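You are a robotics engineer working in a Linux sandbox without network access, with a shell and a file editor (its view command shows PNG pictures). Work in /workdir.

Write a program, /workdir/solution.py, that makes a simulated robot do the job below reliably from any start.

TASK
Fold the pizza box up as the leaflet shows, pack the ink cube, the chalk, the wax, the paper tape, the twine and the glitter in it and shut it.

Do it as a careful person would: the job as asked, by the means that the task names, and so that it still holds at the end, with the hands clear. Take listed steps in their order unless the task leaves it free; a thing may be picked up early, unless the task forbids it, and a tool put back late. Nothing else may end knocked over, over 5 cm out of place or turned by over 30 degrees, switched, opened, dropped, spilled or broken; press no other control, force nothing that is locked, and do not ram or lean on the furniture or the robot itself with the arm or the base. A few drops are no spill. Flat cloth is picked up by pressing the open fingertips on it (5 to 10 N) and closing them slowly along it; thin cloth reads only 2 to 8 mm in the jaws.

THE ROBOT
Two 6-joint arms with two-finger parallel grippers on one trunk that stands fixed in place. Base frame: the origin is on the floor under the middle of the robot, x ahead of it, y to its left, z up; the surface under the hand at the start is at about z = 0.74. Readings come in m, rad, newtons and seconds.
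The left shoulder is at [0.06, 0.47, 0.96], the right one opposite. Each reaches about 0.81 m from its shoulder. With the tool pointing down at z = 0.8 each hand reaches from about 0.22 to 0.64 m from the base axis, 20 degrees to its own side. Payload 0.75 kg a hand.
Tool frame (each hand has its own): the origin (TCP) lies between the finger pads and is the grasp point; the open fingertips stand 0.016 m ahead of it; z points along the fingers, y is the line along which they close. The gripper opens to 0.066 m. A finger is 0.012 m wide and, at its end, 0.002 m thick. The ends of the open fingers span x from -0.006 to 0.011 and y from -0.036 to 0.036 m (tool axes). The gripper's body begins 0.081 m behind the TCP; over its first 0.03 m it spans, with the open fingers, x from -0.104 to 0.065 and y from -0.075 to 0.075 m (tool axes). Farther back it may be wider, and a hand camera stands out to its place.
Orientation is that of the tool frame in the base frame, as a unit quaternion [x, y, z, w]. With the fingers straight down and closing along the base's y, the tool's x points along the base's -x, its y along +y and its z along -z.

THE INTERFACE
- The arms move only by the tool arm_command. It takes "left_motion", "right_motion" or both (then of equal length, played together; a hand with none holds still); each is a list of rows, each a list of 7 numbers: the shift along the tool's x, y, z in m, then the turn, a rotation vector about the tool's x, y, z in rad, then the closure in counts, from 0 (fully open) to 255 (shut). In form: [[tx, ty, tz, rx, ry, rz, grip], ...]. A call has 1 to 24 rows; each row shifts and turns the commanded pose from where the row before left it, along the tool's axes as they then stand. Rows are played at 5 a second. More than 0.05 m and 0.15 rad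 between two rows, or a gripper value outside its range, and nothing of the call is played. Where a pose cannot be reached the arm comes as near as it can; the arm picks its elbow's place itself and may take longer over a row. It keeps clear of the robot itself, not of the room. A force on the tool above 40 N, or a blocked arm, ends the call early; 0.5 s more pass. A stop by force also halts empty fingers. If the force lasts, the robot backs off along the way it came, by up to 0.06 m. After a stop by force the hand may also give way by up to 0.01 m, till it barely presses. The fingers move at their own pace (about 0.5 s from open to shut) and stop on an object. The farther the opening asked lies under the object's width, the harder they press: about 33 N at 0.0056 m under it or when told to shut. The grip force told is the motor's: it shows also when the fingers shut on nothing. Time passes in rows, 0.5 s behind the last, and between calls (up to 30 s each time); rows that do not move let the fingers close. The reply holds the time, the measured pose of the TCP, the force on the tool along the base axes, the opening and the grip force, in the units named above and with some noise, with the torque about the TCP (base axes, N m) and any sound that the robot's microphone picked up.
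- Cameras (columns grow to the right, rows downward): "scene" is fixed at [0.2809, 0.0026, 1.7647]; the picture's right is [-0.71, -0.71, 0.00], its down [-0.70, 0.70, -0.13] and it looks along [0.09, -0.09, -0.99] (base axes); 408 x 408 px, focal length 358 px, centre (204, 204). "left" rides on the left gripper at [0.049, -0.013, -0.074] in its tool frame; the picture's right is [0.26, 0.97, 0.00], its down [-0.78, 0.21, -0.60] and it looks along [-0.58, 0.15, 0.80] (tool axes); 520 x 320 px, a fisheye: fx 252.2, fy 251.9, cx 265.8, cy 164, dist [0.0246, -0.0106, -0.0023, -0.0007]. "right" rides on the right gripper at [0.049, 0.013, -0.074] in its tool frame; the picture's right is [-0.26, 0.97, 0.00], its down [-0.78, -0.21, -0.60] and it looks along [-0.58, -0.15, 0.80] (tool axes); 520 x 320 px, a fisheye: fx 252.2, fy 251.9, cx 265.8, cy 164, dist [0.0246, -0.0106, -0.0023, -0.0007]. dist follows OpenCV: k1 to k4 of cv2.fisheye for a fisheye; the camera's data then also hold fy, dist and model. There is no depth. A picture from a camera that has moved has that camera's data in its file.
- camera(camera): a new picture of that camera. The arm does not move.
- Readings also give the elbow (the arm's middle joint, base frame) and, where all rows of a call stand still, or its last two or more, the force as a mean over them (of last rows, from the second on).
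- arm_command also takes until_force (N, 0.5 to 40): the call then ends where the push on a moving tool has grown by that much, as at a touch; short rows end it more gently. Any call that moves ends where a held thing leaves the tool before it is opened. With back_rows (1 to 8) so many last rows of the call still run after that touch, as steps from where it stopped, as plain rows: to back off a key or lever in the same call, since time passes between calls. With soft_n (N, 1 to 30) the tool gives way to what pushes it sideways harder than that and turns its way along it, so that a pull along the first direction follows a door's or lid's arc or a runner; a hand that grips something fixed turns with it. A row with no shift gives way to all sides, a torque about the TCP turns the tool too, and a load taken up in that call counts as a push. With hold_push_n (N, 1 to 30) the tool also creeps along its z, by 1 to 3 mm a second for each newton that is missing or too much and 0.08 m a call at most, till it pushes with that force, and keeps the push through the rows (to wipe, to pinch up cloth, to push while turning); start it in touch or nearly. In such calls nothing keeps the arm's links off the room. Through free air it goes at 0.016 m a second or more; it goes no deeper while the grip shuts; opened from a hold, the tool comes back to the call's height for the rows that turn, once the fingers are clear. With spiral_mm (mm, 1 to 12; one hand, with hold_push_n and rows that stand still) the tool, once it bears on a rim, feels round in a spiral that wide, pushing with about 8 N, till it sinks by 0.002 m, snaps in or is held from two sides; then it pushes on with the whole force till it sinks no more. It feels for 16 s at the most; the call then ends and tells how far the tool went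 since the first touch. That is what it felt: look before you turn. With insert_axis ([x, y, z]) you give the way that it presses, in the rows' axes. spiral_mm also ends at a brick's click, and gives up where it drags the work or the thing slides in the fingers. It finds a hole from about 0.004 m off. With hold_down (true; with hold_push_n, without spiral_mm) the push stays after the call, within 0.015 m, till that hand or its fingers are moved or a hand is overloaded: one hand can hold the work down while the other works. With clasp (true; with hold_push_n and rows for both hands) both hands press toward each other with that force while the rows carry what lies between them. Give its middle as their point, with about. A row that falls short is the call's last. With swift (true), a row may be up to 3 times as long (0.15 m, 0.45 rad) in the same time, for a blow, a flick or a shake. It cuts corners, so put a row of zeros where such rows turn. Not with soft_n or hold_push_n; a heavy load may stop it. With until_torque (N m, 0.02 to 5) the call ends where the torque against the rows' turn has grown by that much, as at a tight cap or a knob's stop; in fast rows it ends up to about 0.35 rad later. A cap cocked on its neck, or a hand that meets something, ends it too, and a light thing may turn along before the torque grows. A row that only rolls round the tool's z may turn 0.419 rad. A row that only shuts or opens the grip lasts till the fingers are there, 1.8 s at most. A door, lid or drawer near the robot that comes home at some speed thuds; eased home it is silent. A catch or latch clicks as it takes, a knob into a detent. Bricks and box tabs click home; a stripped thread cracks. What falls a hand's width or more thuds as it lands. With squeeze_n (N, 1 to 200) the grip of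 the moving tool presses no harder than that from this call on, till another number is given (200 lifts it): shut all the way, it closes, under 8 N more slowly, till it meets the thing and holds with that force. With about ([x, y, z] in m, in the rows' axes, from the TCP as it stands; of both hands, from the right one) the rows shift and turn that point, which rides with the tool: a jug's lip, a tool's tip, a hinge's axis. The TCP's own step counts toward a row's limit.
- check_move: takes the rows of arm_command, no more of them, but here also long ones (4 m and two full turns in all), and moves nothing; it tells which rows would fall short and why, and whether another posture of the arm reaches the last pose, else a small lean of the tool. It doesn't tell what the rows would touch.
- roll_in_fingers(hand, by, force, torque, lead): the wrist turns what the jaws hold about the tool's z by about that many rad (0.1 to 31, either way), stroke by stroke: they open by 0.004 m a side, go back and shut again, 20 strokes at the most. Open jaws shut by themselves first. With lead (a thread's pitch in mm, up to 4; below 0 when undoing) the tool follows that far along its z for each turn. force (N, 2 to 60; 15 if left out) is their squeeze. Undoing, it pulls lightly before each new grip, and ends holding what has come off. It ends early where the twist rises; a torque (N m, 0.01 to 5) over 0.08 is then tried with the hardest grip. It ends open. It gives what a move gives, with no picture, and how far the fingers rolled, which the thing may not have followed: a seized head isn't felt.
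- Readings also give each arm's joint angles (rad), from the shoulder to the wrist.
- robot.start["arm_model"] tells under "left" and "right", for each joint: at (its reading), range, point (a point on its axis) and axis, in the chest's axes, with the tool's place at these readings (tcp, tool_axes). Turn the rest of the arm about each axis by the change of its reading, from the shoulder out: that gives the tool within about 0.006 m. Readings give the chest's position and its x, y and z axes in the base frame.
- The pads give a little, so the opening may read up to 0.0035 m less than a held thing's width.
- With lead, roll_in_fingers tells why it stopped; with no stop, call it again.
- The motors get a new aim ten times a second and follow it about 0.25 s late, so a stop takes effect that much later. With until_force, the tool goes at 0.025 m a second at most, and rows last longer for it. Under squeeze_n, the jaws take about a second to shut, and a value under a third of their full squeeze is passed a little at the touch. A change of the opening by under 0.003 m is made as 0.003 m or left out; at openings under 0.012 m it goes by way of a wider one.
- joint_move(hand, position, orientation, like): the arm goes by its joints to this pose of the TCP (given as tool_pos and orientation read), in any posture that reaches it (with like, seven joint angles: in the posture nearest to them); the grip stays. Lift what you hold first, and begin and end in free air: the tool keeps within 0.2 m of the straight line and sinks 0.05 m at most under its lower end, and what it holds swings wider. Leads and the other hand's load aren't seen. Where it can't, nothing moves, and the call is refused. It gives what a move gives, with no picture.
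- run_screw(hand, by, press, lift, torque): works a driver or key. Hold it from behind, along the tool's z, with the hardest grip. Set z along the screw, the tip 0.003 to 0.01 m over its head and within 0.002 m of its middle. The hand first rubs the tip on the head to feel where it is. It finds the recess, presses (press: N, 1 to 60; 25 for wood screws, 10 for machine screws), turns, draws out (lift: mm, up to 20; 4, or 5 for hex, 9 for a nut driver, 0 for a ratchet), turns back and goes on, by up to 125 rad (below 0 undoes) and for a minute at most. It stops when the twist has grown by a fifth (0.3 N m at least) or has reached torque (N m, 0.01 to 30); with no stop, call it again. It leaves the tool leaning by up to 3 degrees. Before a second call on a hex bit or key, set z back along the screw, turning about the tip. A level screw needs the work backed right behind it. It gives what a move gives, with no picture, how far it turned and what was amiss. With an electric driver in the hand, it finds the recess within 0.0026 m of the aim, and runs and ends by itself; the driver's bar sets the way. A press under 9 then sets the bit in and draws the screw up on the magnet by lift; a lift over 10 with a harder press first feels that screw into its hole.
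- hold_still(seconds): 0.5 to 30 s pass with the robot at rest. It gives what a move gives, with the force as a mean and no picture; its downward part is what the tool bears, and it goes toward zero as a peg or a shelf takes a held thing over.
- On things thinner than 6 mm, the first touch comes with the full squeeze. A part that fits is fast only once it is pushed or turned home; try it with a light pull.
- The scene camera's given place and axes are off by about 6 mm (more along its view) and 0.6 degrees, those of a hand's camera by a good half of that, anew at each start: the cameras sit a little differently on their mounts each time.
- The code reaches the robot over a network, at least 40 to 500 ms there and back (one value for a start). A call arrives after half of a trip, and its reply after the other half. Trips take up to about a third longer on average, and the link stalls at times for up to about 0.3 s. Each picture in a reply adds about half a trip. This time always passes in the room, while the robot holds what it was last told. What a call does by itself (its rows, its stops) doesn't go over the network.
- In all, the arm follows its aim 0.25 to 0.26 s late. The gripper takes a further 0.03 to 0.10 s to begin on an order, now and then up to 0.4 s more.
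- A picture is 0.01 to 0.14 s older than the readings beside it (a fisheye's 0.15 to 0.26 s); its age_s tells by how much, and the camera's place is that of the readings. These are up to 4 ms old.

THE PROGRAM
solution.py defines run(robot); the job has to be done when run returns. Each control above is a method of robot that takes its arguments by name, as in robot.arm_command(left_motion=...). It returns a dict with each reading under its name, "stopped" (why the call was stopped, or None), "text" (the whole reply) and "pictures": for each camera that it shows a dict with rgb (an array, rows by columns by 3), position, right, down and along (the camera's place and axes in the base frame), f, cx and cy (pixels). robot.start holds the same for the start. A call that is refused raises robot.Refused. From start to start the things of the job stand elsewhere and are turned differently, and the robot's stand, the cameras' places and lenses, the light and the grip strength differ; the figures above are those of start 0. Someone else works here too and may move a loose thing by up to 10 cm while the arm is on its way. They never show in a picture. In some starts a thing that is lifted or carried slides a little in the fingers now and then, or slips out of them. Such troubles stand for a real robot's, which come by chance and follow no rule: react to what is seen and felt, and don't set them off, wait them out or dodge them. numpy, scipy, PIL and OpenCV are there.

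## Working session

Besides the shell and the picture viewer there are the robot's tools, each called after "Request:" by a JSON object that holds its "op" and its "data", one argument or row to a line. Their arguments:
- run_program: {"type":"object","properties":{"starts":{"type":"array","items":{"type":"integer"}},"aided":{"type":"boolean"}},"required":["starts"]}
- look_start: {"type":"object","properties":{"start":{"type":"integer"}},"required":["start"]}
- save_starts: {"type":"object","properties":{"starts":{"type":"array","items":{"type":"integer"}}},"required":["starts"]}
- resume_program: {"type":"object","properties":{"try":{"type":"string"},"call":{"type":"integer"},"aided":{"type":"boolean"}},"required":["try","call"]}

Start 0 reads:
t: 0.0
left_tool_pos: [0.3274, 0.1322, 1.0093]
left_orientation: [0.002, 1.0, 0.006, -0.004]
left_wrist_force: [-1.3, 0.0, -0.2]
left_torque: [-0.04, 0.02, 0.01]
left_opening: 0.066
left_grasp_force: 0.1
left_joint angles: [0.901, 0.262, 0.0, 1.395, 0.0, 1.501, 0.897]
left_elbow: [0.144, 0.364, 1.2338]
right_tool_pos: [0.3867, -0.1546, 0.9677]
right_orientation: [-0.003, 1.0, -0.006, -0.006]
right_wrist_force: [-0.2, 0.0, 0.9]
right_torque: [0.01, -0.06, 0.05]
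right_opening: 0.066
right_grasp_force: 0.1
right_joint angles: [0.768, 0.361, 0.0, 1.382, 0.0, 1.414, 0.763]
right_elbow: [0.176, -0.3581, 1.2189]
chest position: [-0.0, 0.0, 0.96]
chest axes: [[1.0, 0.0, 0.0], [0.0, 1.0, 0.0], [0.0, 0.0, 1.0]]
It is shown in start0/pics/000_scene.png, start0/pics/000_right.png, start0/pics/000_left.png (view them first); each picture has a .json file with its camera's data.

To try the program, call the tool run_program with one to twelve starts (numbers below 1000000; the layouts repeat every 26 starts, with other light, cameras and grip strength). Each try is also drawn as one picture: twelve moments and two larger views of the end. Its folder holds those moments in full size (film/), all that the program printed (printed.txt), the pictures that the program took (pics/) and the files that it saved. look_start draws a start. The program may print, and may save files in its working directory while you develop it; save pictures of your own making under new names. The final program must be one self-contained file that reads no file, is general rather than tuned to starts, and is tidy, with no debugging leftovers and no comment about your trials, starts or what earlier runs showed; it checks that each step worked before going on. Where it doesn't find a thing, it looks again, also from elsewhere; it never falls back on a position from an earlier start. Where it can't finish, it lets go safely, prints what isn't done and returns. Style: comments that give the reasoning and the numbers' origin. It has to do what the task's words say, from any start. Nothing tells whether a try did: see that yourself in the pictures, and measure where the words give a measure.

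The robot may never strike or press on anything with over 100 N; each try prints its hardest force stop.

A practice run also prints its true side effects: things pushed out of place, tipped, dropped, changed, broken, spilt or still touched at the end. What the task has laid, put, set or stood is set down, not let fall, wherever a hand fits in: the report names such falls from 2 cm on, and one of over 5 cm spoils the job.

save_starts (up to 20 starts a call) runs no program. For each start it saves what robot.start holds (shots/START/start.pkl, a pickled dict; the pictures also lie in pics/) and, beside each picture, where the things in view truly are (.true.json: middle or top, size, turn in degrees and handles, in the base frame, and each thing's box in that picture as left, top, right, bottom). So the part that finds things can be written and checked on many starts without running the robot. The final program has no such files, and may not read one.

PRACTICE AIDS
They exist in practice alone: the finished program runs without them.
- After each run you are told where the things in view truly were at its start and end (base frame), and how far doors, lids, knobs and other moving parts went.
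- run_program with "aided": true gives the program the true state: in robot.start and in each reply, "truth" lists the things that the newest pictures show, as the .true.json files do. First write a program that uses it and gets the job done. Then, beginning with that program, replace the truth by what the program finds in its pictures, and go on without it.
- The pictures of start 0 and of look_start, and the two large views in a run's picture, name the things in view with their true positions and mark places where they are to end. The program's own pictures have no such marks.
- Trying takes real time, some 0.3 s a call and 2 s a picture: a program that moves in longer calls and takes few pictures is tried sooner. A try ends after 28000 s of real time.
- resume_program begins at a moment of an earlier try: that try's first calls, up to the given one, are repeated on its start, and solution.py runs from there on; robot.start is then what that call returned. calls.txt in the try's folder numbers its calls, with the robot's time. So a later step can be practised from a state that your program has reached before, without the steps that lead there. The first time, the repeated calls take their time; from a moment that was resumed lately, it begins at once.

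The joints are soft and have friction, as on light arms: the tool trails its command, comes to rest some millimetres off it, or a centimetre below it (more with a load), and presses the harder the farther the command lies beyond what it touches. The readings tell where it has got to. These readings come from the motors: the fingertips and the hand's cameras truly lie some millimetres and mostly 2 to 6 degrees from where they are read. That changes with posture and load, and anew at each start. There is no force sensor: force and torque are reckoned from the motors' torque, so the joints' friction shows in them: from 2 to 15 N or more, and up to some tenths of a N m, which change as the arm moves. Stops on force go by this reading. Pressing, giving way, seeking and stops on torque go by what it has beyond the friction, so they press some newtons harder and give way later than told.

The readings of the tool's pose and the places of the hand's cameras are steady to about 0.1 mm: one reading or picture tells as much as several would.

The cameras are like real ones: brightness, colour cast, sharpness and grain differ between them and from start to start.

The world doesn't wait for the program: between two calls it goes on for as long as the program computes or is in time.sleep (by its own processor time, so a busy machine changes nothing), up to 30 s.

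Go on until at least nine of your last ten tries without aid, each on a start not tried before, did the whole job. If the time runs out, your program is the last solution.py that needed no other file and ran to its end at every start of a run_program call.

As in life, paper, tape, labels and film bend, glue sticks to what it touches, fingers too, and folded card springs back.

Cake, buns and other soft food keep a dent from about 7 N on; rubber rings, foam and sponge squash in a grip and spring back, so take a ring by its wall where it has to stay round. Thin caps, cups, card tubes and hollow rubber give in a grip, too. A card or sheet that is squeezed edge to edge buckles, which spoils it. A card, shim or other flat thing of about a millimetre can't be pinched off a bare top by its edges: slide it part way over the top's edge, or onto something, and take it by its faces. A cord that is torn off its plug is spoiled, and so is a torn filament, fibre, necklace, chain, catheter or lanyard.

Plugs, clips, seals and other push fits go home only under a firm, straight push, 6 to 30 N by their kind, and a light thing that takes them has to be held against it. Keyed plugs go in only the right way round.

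```bash
cd /workdir; ls -laR . | head -50; cat start0/pics/*.json; nproc; free -g; python3 -c "import cv2, scipy, numpy; print(cv2.__version__, scipy.__version__, numpy.__version__)"; pip list 2>/dev/null
```

```text
.:
total 16
drwxr-xr-x  4 agent agent 4096 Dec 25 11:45 .
drwxr-xr-x 22 root  root  4096 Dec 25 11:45 ..
drwxr-xr-x  2 agent agent 4096 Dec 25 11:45 pics
drwxr-xr-x  3 agent agent 4096 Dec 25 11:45 start0

./pics:
total 8
drwxr-xr-x 2 agent agent 4096 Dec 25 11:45 .
drwxr-xr-x 4 agent agent 4096 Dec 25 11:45 ..

./start0:
total 12
drwxr-xr-x 3 agent agent 4096 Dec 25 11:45 .
drwxr-xr-x 4 agent agent 4096 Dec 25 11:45 ..
drwxr-xr-x 2 agent agent 4096 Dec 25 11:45 pics

./start0/pics:
total 728
drwxr-xr-x 2 agent agent   4096 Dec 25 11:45 .
drwxr-xr-x 3 agent agent   4096 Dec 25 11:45 ..
-rw-r--r-- 1 agent agent    276 Jan  1  1970 000_left.json
-rw-r--r-- 1 agent agent 215572 Jan  1  1970 000_left.png
-rw-r--r-- 1 agent agent    279 Jan  1  1970 000_right.json
-rw-r--r-- 1 agent agent 244291 Jan  1  1970 000_right.png
-rw-r--r-- 1 agent agent    199 Jan  1  1970 000_scene.json
-rw-r--r-- 1 agent agent 258629 Jan  1  1970 000_scene.png
{"position": [0.2794, 0.1184, 1.0836], "right": [-0.2529, 0.9674, 0.0146], "down": [0.7805, 0.1951, 0.5939], "along": [0.5717, 0.1616, -0.8044], "f": 252.2, "cx": 265.8, "cy": 164.0, "fy": 251.9, "dist": [0.0246, -0.0106, -0.0023, -0.0007], "model": "fisheye", "age_s": 0.234}{"position": [0.3395, -0.1415, 1.0422], "right": [0.2511, 0.9679, -0.0133], "down": [0.7827, -0.1949, 0.5912], "along": [0.5695, -0.1588, -0.8065], "f": 252.2, "cx": 265.8, "cy": 164.0, "fy": 251.9, "dist": [0.0246, -0.0106, -0.0023, -0.0007], "model": "fisheye", "age_s": 0.218}{"position": [0.2809, 0.0026, 1.7647], "right": [-0.7066, -0.7076, 0.0], "down":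 [-0.7014, 0.7004, -0.1321], "along": [0.0935, -0.0933, -0.9912], "f": 358.1, "cx": 204.0, "cy": 204.0, "age_s": 0.115}2
               total        used        free      shared  buff/cache   available
Mem:               3           0           3           0           0           3
Swap:              0           0           0
4.12.0 1.16.1 2.3.5
```

View /workdir/start0/pics/000_scene.png

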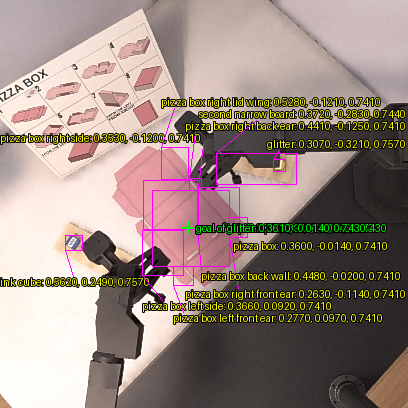

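View /workdir/start0/pics/000_right.png

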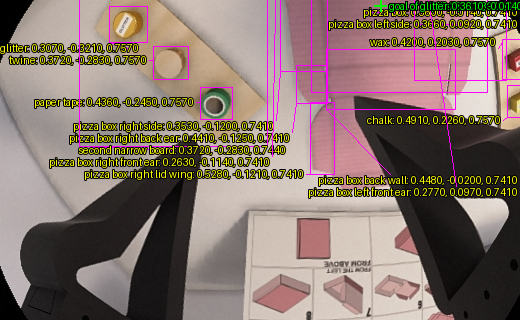

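View /workdir/start0/pics/000_left.png

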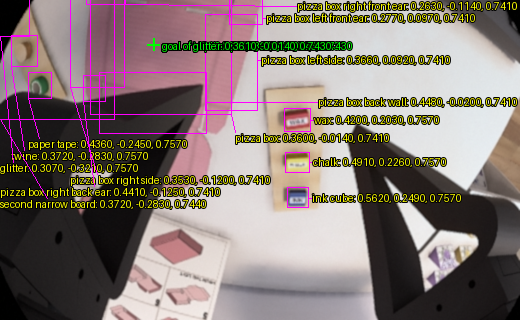

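Request:
{"op": "save_starts", "data": {
  "starts": [0,1,2,3,4,5,6,7,8,9,10,11,12,13,14,15,16,17,18,19]
}}

```text
shots/0: start.pkl, pics/000_scene.true.json, pics/000_right.true.json, pics/000_left.true.json
shots/1: start.pkl, pics/000_scene.true.json, pics/000_right.true.json, pics/000_left.true.json
shots/2: start.pkl, pics/000_scene.true.json, pics/000_right.true.json, pics/000_left.true.json
shots/3: start.pkl, pics/000_scene.true.json, pics/000_right.true.json, pics/000_left.true.json
shots/4: start.pkl, pics/000_scene.true.json, pics/000_right.true.json, pics/000_left.true.json
shots/5: start.pkl, pics/000_scene.true.json, pics/000_right.true.json, pics/000_left.true.json
shots/6: start.pkl, pics/000_scene.true.json, pics/000_right.true.json, pics/000_left.true.json
shots/7: start.pkl, pics/000_scene.true.json, pics/000_right.true.json, pics/000_left.true.json
shots/8: start.pkl, pics/000_scene.true.json, pics/000_right.true.json, pics/000_left.true.json
shots/9: start.pkl, pics/000_scene.true.json, pics/000_right.true.json, pics/000_left.true.json
shots/10: start.pkl, pics/000_scene.true.json, pics/000_right.true.json, pics/000_left.true.json
shots/11: start.pkl, pics/000_scene.true.json, pics/000_right.true.json, pics/000_left.true.json
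shots/12: start.pkl, pics/000_scene.true.json, pics/000_right.true.json, pics/000_left.true.json
shots/13: start.pkl, pics/000_scene.true.json, pics/000_right.true.json, pics/000_left.true.json
shots/14: start.pkl, pics/000_scene.true.json, pics/000_right.true.json, pics/000_left.true.json
shots/15: start.pkl, pics/000_scene.true.json, pics/000_right.true.json, pics/000_left.true.json
shots/16: start.pkl, pics/000_scene.true.json, pics/000_right.true.json, pics/000_left.true.json
shots/17: start.pkl, pics/000_scene.true.json, pics/000_right.true.json, pics/000_left.true.json
shots/18: start.pkl, pics/000_scene.true.json, pics/000_right.true.json, pics/000_left.true.json
shots/19: start.pkl, pics/000_scene.true.json, pics/000_right.true.json, pics/000_left.true.json
```

Request:
{"op": "look_start", "data": {
  "start": 1
}}

```text
t: 0.0
left_tool_pos: [0.3703, 0.1929, 1.0156]
left_orientation: [0.001, 1.0, 0.005, -0.005]
left_wrist_force: [-0.3, 1.0, -0.3]
left_torque: [-0.03, -0.02, -0.02]
left_opening: 0.0661
left_grasp_force: 0.1
left_joint angles: [0.73, 0.208, 0.0, 1.449, 0.0, 1.499, 0.726]
left_elbow: [0.1501, 0.39, 1.2409]
right_tool_pos: [0.3344, -0.1119, 1.0149]
right_orientation: [-0.003, 1.0, -0.006, -0.005]
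right_wrist_force: [-0.1, 0.7, 0.2]
right_torque: [-0.05, 0.02, -0.02]
right_opening: 0.0661
right_grasp_force: 0.0
right_joint angles: [0.916, 0.333, 0.0, 1.269, 0.0, 1.555, 0.911]
right_elbow: [0.154, -0.3471, 1.224]
chest position: [-0.0001, 0.0001, 0.9599]
chest axes: [[1.0, 0.0, 0.0], [0.0, 1.0, 0.0], [0.0, 0.0, 1.0]]
pictures: runs/002_start1/pics/000_scene.png, runs/002_start1/pics/000_right.png, runs/002_start1/pics/000_left.png
```

Request:
{"op": "save_starts", "data": {
  "starts": [20,21,22,23,24,25]
}}

```text
shots/20: start.pkl, pics/000_scene.true.json, pics/000_right.true.json, pics/000_left.true.json
shots/21: start.pkl, pics/000_scene.true.json, pics/000_right.true.json, pics/000_left.true.json
shots/22: start.pkl, pics/000_scene.true.json, pics/000_right.true.json, pics/000_left.true.json
shots/23: start.pkl, pics/000_scene.true.json, pics/000_right.true.json, pics/000_left.true.json
shots/24: start.pkl, pics/000_scene.true.json, pics/000_right.true.json, pics/000_left.true.json
shots/25: start.pkl, pics/000_scene.true.json, pics/000_right.true.json, pics/000_left.true.json
```

```bash
cd /workdir; ls -R shots/0 runs; cat shots/0/pics/000_scene.true.json; echo; python3 -c "
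import pickle
d=pickle.load(open('shots/0/start.pkl','rb'))
for k,v in d.items():
    if k=='pictures':
        for c,p in v.items():
            print(c,{a:(b if a!='rgb' else b.shape) for a,b in p.items()})
    else: print(k,repr(v))
"
```

```text
runs:
002_start1

runs/002_start1:
pics

runs/002_start1/pics:
000_left.json
000_left.png
000_right.json
000_right.png
000_scene.json
000_scene.png

shots/0:
pics
start.pkl

shots/0/pics:
000_left.json
000_left.png
000_left.true.json
000_right.json
000_right.png
000_right.true.json
000_scene.json
000_scene.png
000_scene.true.json
{"time_s": 0.0, "things": [{"name": "pizza box", "centre": [0.36, -0.014, 0.741], "size": [0.173, 0.138, 0.003], "yaw": -94.0, "tilt": 0, "foot_top_z": [0.74, 0.743], "box": [152, 190, 229, 266]}, {"name": "ink cube", "centre": [0.562, 0.249, 0.757], "size": [0.032, 0.032, 0.019], "yaw": 103.0, "tilt": 0, "foot_top_z": [0.748, 0.767], "box": [65, 235, 82, 250]}, {"name": "pizza box inside", "top": [0.361, -0.014, 0.743], "size": [0.146, 0.101], "yaw": -94.0}, {"name": "chalk", "centre": [0.491, 0.226, 0.757], "size": [0.036, 0.024, 0.018], "yaw": 108.0, "tilt": 0, "foot_top_z": [0.748, 0.766]}, {"name": "wax", "centre": [0.42, 0.203, 0.757], "size": [0.036, 0.024, 0.018], "yaw": 113.0, "tilt": 0, "foot_top_z": [0.748, 0.766]}, {"name": "paper tape", "centre": [0.436, -0.245, 0.757], "size": [0.035, 0.035, 0.018], "yaw": 116.0, "tilt": 0, "foot_top_z": [0.748, 0.766]}, {"name": "twine", "centre": [0.372, -0.283, 0.757], "size": [0.034, 0.034, 0.019], "yaw": 121.0, "tilt": 0, "foot_top_z": [0.748, 0.767]}, {"name": "glitter", "centre": [0.307, -0.321, 0.757], "size": [0.034, 0.034, 0.019], "yaw": 126.0, "tilt": 0, "foot_top_z": [0.748, 0.767], "box": [273, 159, 285, 171]}, {"name": "pizza box right side",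 "centre": [0.353, -0.12, 0.741], "moves": "turns", "axis": [-1.0, 0.06, 0.0], "pivot": [0.354, -0.1, 0.741], "now": 0.0, "shut_open": [90.0, 0.0], "box": [198, 187, 239, 225]}, {"name": "pizza box right back ear", "centre": [0.441, -0.125, 0.741], "handles": [[0.457, -0.122, 0.741]], "moves": "turns", "axis": [-0.06, -1.0, 0.0], "pivot": [0.418, -0.125, 0.741], "now": 0.0, "shut_open": [90.0, 0.0], "box": [189, 178, 201, 190]}, {"name": "second narrow board", "centre": [0.372, -0.283, 0.744], "size": [0.085, 0.24, 0.008], "yaw": 121.0, "tilt": 0, "foot_top_z": [0.74, 0.748], "box": [216, 153, 296, 184]}, {"name": "pizza box right front ear", "centre": [0.263, -0.114, 0.741], "handles": [[0.245, -0.109, 0.741]], "moves": "turns", "axis": [0.06, 1.0, 0.0], "pivot": [0.287, -0.116, 0.741], "now": 0.0, "shut_open": [90.0, 0.0], "box": [229, 217, 247, 237]}, {"name": "pizza box right lid wing", "centre": [0.528, -0.121, 0.741], "handles": [[0.536, -0.131, 0.741]], "moves": "turns", "axis": [-1.0, 0.06, 0.0], "pivot": [0.526, -0.107, 0.741], "now": 0.0, "shut_open": [90.0, 0.0], "box": [161, 147, 188, 179]}, {"name": "pizza box back wall", "centre": [0.448, -0.02, 0.741], "moves": "turns", "axis": [-0.06, -1.0, 0.0], "pivot": [0.429, -0.018, 0.741], "now": -0.0, "shut_open": [90.0, 0.0], "box": [143, 180, 197, 229]}, {"name": "pizza box left side", "centre": [0.366, 0.092, 0.741], "moves": "turns", "axis": [1.0, -0.06, 0.0], "pivot": [0.365, 0.072, 0.741], "now": 0.0, "shut_open": [90.0, 0.0], "box": [142, 230, 183, 275]}, {"name": "pizza box left front ear", "centre": [0.277, 0.097, 0.741], "handles": [[0.258, 0.09, 0.741]], "moves": "turns", "axis": [0.06, 1.0, 0.0], "pivot": [0.301, 0.097, 0.741], "now": 0.0, "shut_open": [90.0, 0.0], "box": [173, 266, 193, 285]}]}
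stopped None
text 't: 0.0\nleft_tool_pos: [0.3274, 0.1322, 1.0093]\nleft_orientation: [0.002, 1.0, 0.006, -0.004]\nleft_wrist_force: [-1.3, 0.0, -0.2]\nleft_torque: [-0.04, 0.02, 0.01]\nleft_opening: 0.066\nleft_grasp_force: 0.1\nleft_joint angles: [0.901, 0.262, 0.0, 1.395, 0.0, 1.501, 0.897]\nleft_elbow: [0.144, 0.364, 1.2338]\nright_tool_pos: [0.3867, -0.1546, 0.9677]\nright_orientation: [-0.003, 1.0, -0.006, -0.006]\nright_wrist_force: [-0.2, 0.0, 0.9]\nright_torque: [0.01, -0.06, 0.05]\nright_opening: 0.066\nright_grasp_force: 0.1\nright_joint angles: [0.768, 0.361, 0.0, 1.382, 0.0, 1.414, 0.763]\nright_elbow: [0.176, -0.3581, 1.2189]\nchest position: [-0.0, 0.0, 0.96]\nchest axes: [[1.0, 0.0, 0.0], [0.0, 1.0, 0.0], [0.0, 0.0, 1.0]]'
t 0.0
left_tool_pos [0.3274, 0.1322, 1.0093]
left_orientation [0.002, 1.0, 0.006, -0.004]
left_wrist_force [-1.3, 0.0, -0.2]
left_torque [-0.04, 0.02, 0.01]
left_opening 0.066
left_grasp_force 0.1
left_joint angles [0.901, 0.262, 0.0, 1.395, 0.0, 1.501, 0.897]
left_elbow [0.144, 0.364, 1.2338]
right_tool_pos [0.3867, -0.1546, 0.9677]
right_orientation [-0.003, 1.0, -0.006, -0.006]
right_wrist_force [-0.2, 0.0, 0.9]
right_torque [0.01, -0.06, 0.05]
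right_opening 0.066
right_grasp_force 0.1
right_joint angles [0.768, 0.361, 0.0, 1.382, 0.0, 1.414, 0.763]
right_elbow [0.176, -0.3581, 1.2189]
chest position [-0.0, 0.0, 0.96]
chest axes [[1.0, 0.0, 0.0], [0.0, 1.0, 0.0], [0.0, 0.0, 1.0]]
scene {'position': array([0.2809, 0.0026, 1.7647]), 'right': array([-0.7066, -0.7076,  0.    ]), 'down': array([-0.7014,  0.7004, -0.1321]), 'along': array([ 0.0935, -0.0933, -0.9912]), 'f': 358.1, 'cx': 204.0, 'cy': 204.0, 'age_s': 0.115, 'rgb': (408, 408, 3)}
right {'position': array([ 0.3395, -0.1415,  1.0422]), 'right': array([ 0.2511,  0.9679, -0.0133]), 'down': array([ 0.7827, -0.1949,  0.5912]), 'along': array([ 0.5695, -0.1588, -0.8065]), 'f': 252.2, 'cx': 265.8, 'cy': 164.0, 'fy': 251.9, 'dist': array([ 0.0246, -0.0106, -0.0023, -0.0007]), 'model': 'fisheye', 'age_s': 0.218, 'rgb': (320, 520, 3)}
left {'position': array([0.2794, 0.1184, 1.0836]), 'right': array([-0.2529,  0.9674,  0.0146]), 'down': array([0.7805, 0.1951, 0.5939]), 'along': array([ 0.5717,  0.1616, -0.8044]), 'f': 252.2, 'cx': 265.8, 'cy': 164.0, 'fy': 251.9, 'dist': array([ 0.0246, -0.0106, -0.0023, -0.0007]), 'model': 'fisheye', 'age_s': 0.234, 'rgb': (320, 520, 3)}
arm_model {'left': {'at': [0.90146, 0.26145, 0.0, 1.39452, -0.00087, 1.50151, 0.89762], 'range': [[-3.05433, 3.05433], [-1.81514, 1.22173], [0.0, 0.0], [0.03491, 3.10669], [-3.05433, 3.05433], [-1.8326, 2.19911], [-3.05433, 3.05433]], 'point': [[0.06, 0.47, -0.048], [0.06, 0.47, 0.0], [0.06, 0.47, 0.0], [0.1438, 0.3641, 0.2744], [0.2675, 0.2078, 0.2574], [0.3293, 0.1297, 0.2489], [0.3283, 0.131, 0.1442]], 'axis': [[0.0, 0.0, -1.0], [0.7842, 0.6205, 0.0], [0.0, 0.0, 0.0], [0.7842, 0.6205, 0.0], [-0.6183, 0.7814, 0.085], [0.7843, 0.6204, 0.0008], [0.0091, -0.0129, 0.9999]], 'slides': [False, False,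 False, False, False, False, False], 'tcp': [0.3275, 0.1322, 0.0492], 'tool_axes': [[-1.0, 0.003, 0.0083], [0.0031, 0.9999, 0.0128], [-0.0083, 0.0129, -0.9999]]}, 'right': {'at': [0.76794, 0.36198, 0.0, 1.38317, 0.0, 1.41337, 0.76219], 'range': [[-3.05433, 3.05433], [-1.81514, 1.22173], [0.0, 0.0], [0.03491, 3.10669], [-3.05433, 3.05433], [-1.8326, 2.19911], [-3.05433, 3.05433]], 'point': [[0.06, -0.47, -0.0481], [0.06, -0.47, 0.0], [0.06, -0.47, 0.0], [0.1765, -0.3575, 0.2595], [0.3182, -0.2207, 0.2248], [0.389, -0.1523, 0.2074], [0.3877, -0.1535, 0.1027]], 'axis': [[0.0, 0.0, 1.0], [-0.6947, 0.7193, 0.0], [0.0, 0.0, 0.0], [-0.6947, 0.7193, 0.0], [0.7084, 0.6841, -0.1735], [-0.6947, 0.7193, 0.0], [-0.0122, -0.0118, -0.9999]], 'slides': [False, False, False, False, False, False, False], 'tcp': [0.3867, -0.1546, 0.0077], 'tool_axes': [[-0.9999, -0.005, 0.0114], [-0.0051, 0.9999, -0.0117], [-0.0114, -0.0118, -0.9999]]}}
```

```bash
cd /workdir; mkdir -p v; python3 -c "
import pickle,cv2,numpy as np
for s in [0,1]:
    d=pickle.load(open(f'shots/{s}/start.pkl','rb'))
    im=d['scene']['rgb'] if 'scene' in d else d['pictures']['scene']['rgb']
    cv2.imwrite(f'v/s{s}.png',cv2.resize(im[...,::-1],None,fx=3,fy=3,interpolation=cv2.INTER_CUBIC))
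    print(d.keys())
"; python3 - <<'E'
import json
for s in [0,1]:
  seen=set()
  for c in ['scene','left','right']:
    for t in json.load(open(f'/workdir/shots/{s}/pics/000_{c}.true.json'))['things']:
        if t['name'] in seen: continue
        seen.add(t['name']); t.pop('box',None); print(t)
  print()
E
```

```text
dict_keys(['stopped', 'text', 't', 'left_tool_pos', 'left_orientation', 'left_wrist_force', 'left_torque', 'left_opening', 'left_grasp_force', 'left_joint angles', 'left_elbow', 'right_tool_pos', 'right_orientation', 'right_wrist_force', 'right_torque', 'right_opening', 'right_grasp_force', 'right_joint angles', 'right_elbow', 'chest position', 'chest axes', 'pictures', 'arm_model'])
dict_keys(['stopped', 'text', 't', 'left_tool_pos', 'left_orientation', 'left_wrist_force', 'left_torque', 'left_opening', 'left_grasp_force', 'left_joint angles', 'left_elbow', 'right_tool_pos', 'right_orientation', 'right_wrist_force', 'right_torque', 'right_opening', 'right_grasp_force', 'right_joint angles', 'right_elbow', 'chest position', 'chest axes', 'pictures', 'arm_model'])
{'name': 'pizza box', 'centre': [0.36, -0.014, 0.741], 'size': [0.173, 0.138, 0.003], 'yaw': -94.0, 'tilt': 0, 'foot_top_z': [0.74, 0.743]}
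{'name': 'ink cube', 'centre': [0.562, 0.249, 0.757], 'size': [0.032, 0.032, 0.019], 'yaw': 103.0, 'tilt': 0, 'foot_top_z': [0.748, 0.767]}
{'name': 'pizza box inside', 'top': [0.361, -0.014, 0.743], 'size': [0.146, 0.101], 'yaw': -94.0}
{'name': 'chalk', 'centre': [0.491, 0.226, 0.757], 'size': [0.036, 0.024, 0.018], 'yaw': 108.0, 'tilt': 0, 'foot_top_z': [0.748, 0.766]}
{'name': 'wax', 'centre': [0.42, 0.203, 0.757], 'size': [0.036, 0.024, 0.018], 'yaw': 113.0, 'tilt': 0, 'foot_top_z': [0.748, 0.766]}
{'name': 'paper tape', 'centre': [0.436, -0.245, 0.757], 'size': [0.035, 0.035, 0.018], 'yaw': 116.0, 'tilt': 0, 'foot_top_z': [0.748, 0.766]}
{'name': 'twine', 'centre': [0.372, -0.283, 0.757], 'size': [0.034, 0.034, 0.019], 'yaw': 121.0, 'tilt': 0, 'foot_top_z': [0.748, 0.767]}
{'name': 'glitter', 'centre': [0.307, -0.321, 0.757], 'size': [0.034, 0.034, 0.019], 'yaw': 126.0, 'tilt': 0, 'foot_top_z': [0.748, 0.767]}
{'name': 'pizza box right side', 'centre': [0.353, -0.12, 0.741], 'moves': 'turns', 'axis': [-1.0, 0.06, 0.0], 'pivot': [0.354, -0.1, 0.741], 'now': 0.0, 'shut_open': [90.0, 0.0]}
{'name': 'pizza box right back ear', 'centre': [0.441, -0.125, 0.741], 'handles': [[0.457, -0.122, 0.741]], 'moves': 'turns', 'axis': [-0.06, -1.0, 0.0], 'pivot': [0.418, -0.125, 0.741], 'now': 0.0, 'shut_open': [90.0, 0.0]}
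{'name': 'second narrow board', 'centre': [0.372, -0.283, 0.744], 'size': [0.085, 0.24, 0.008], 'yaw': 121.0, 'tilt': 0, 'foot_top_z': [0.74, 0.748]}
{'name': 'pizza box right front ear', 'centre': [0.263, -0.114, 0.741], 'handles': [[0.245, -0.109, 0.741]], 'moves': 'turns', 'axis': [0.06, 1.0, 0.0], 'pivot': [0.287, -0.116, 0.741], 'now': 0.0, 'shut_open': [90.0, 0.0]}
{'name': 'pizza box right lid wing', 'centre': [0.528, -0.121, 0.741], 'handles': [[0.536, -0.131, 0.741]], 'moves': 'turns', 'axis': [-1.0, 0.06, 0.0], 'pivot': [0.526, -0.107, 0.741], 'now': 0.0, 'shut_open': [90.0, 0.0]}
{'name': 'pizza box back wall', 'centre': [0.448, -0.02, 0.741], 'moves': 'turns', 'axis': [-0.06, -1.0, 0.0], 'pivot': [0.429, -0.018, 0.741], 'now': -0.0, 'shut_open': [90.0, 0.0]}
{'name': 'pizza box left side', 'centre': [0.366, 0.092, 0.741], 'moves': 'turns', 'axis': [1.0, -0.06, 0.0], 'pivot': [0.365, 0.072, 0.741], 'now': 0.0, 'shut_open': [90.0, 0.0]}
{'name': 'pizza box left front ear', 'centre': [0.277, 0.097, 0.741], 'handles': [[0.258, 0.09, 0.741]], 'moves': 'turns', 'axis': [0.06, 1.0, 0.0], 'pivot': [0.301, 0.097, 0.741], 'now': 0.0, 'shut_open': [90.0, 0.0]}

{'name': 'pizza box', 'centre': [0.375, 0.051, 0.741], 'size': [0.173, 0.138, 0.003], 'yaw': -72.0, 'tilt': 0, 'foot_top_z': [0.74, 0.743]}
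{'name': 'ink cube', 'centre': [0.593, 0.293, 0.757], 'size': [0.032, 0.032, 0.019], 'yaw': 79.0, 'tilt': 0, 'foot_top_z': [0.748, 0.767]}
{'name': 'pizza box inside', 'top': [0.377, 0.051, 0.743], 'size': [0.146, 0.101], 'yaw': -72.0}
{'name': 'chalk', 'centre': [0.518, 0.301, 0.757], 'size': [0.036, 0.024, 0.018], 'yaw': 84.0, 'tilt': 0, 'foot_top_z': [0.748, 0.766]}
{'name': 'wax', 'centre': [0.443, 0.309, 0.757], 'size': [0.036, 0.024, 0.018], 'yaw': 89.0, 'tilt': 0, 'foot_top_z': [0.748, 0.766]}
{'name': 'paper tape', 'centre': [0.57, -0.145, 0.757], 'size': [0.035, 0.035, 0.018], 'yaw': 166.0, 'tilt': 0, 'foot_top_z': [0.748, 0.766]}
{'name': 'twine', 'centre': [0.558, -0.219, 0.757], 'size': [0.034, 0.034, 0.019], 'yaw': 171.0, 'tilt': 0, 'foot_top_z': [0.748, 0.767]}
{'name': 'glitter', 'centre': [0.546, -0.293, 0.757], 'size': [0.034, 0.034, 0.019], 'yaw': 176.0, 'tilt': 0, 'foot_top_z': [0.748, 0.767]}
{'name': 'pizza box right front ear', 'centre': [0.324, -0.078, 0.741], 'handles': [[0.305, -0.08, 0.741]], 'moves': 'turns', 'axis': [-0.32, 0.95, 0.0], 'pivot': [0.347, -0.071, 0.741], 'now': 0.0, 'shut_open': [90.0, 0.0]}
{'name': 'pizza box left side', 'centre': [0.342, 0.152, 0.741], 'moves': 'turns', 'axis': [0.95, 0.32, 0.0], 'pivot': [0.348, 0.133, 0.741], 'now': 0.0, 'shut_open': [90.0, 0.0]}
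{'name': 'pizza box left back ear', 'centre': [0.426, 0.179, 0.741], 'handles': [[0.443, 0.177, 0.741]], 'moves': 'turns', 'axis': [0.32, -0.95, 0.0], 'pivot': [0.404, 0.173, 0.741], 'now': 0.0, 'shut_open': [90.0, 0.0]}
{'name': 'pizza box right side', 'centre': [0.409, -0.05, 0.741], 'moves': 'turns', 'axis': [-0.95, -0.32, 0.0], 'pivot': [0.403, -0.031, 0.741], 'now': 0.0, 'shut_open': [90.0, 0.0]}
{'name': 'pizza box left front ear', 'centre': [0.257, 0.123, 0.741], 'handles': [[0.242, 0.11, 0.741]], 'moves': 'turns', 'axis': [-0.32, 0.95, 0.0], 'pivot': [0.279, 0.131, 0.741], 'now': 0.0, 'shut_open': [90.0, 0.0]}
{'name': 'pizza box front wall', 'centre': [0.291, 0.023, 0.741], 'moves': 'turns', 'axis': [-0.32, 0.95, 0.0], 'pivot': [0.31, 0.029, 0.741], 'now': -0.0, 'shut_open': [90.0, 0.0]}
{'name': 'pizza box left lid wing', 'centre': [0.511, 0.198, 0.741], 'handles': [[0.516, 0.208, 0.741]], 'moves': 'turns', 'axis': [0.95, 0.32, 0.0], 'pivot': [0.513, 0.183, 0.741], 'now': 0.0, 'shut_open': [90.0, 0.0]}
{'name': 'pizza box wall top', 'centre': [0.269, 0.016, 0.741], 'moves': 'turns', 'axis': [-0.32, 0.95, 0.0], 'pivot': [0.273, 0.017, 0.741], 'now': -0.0, 'shut_open': [90.0, 0.0]}
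```

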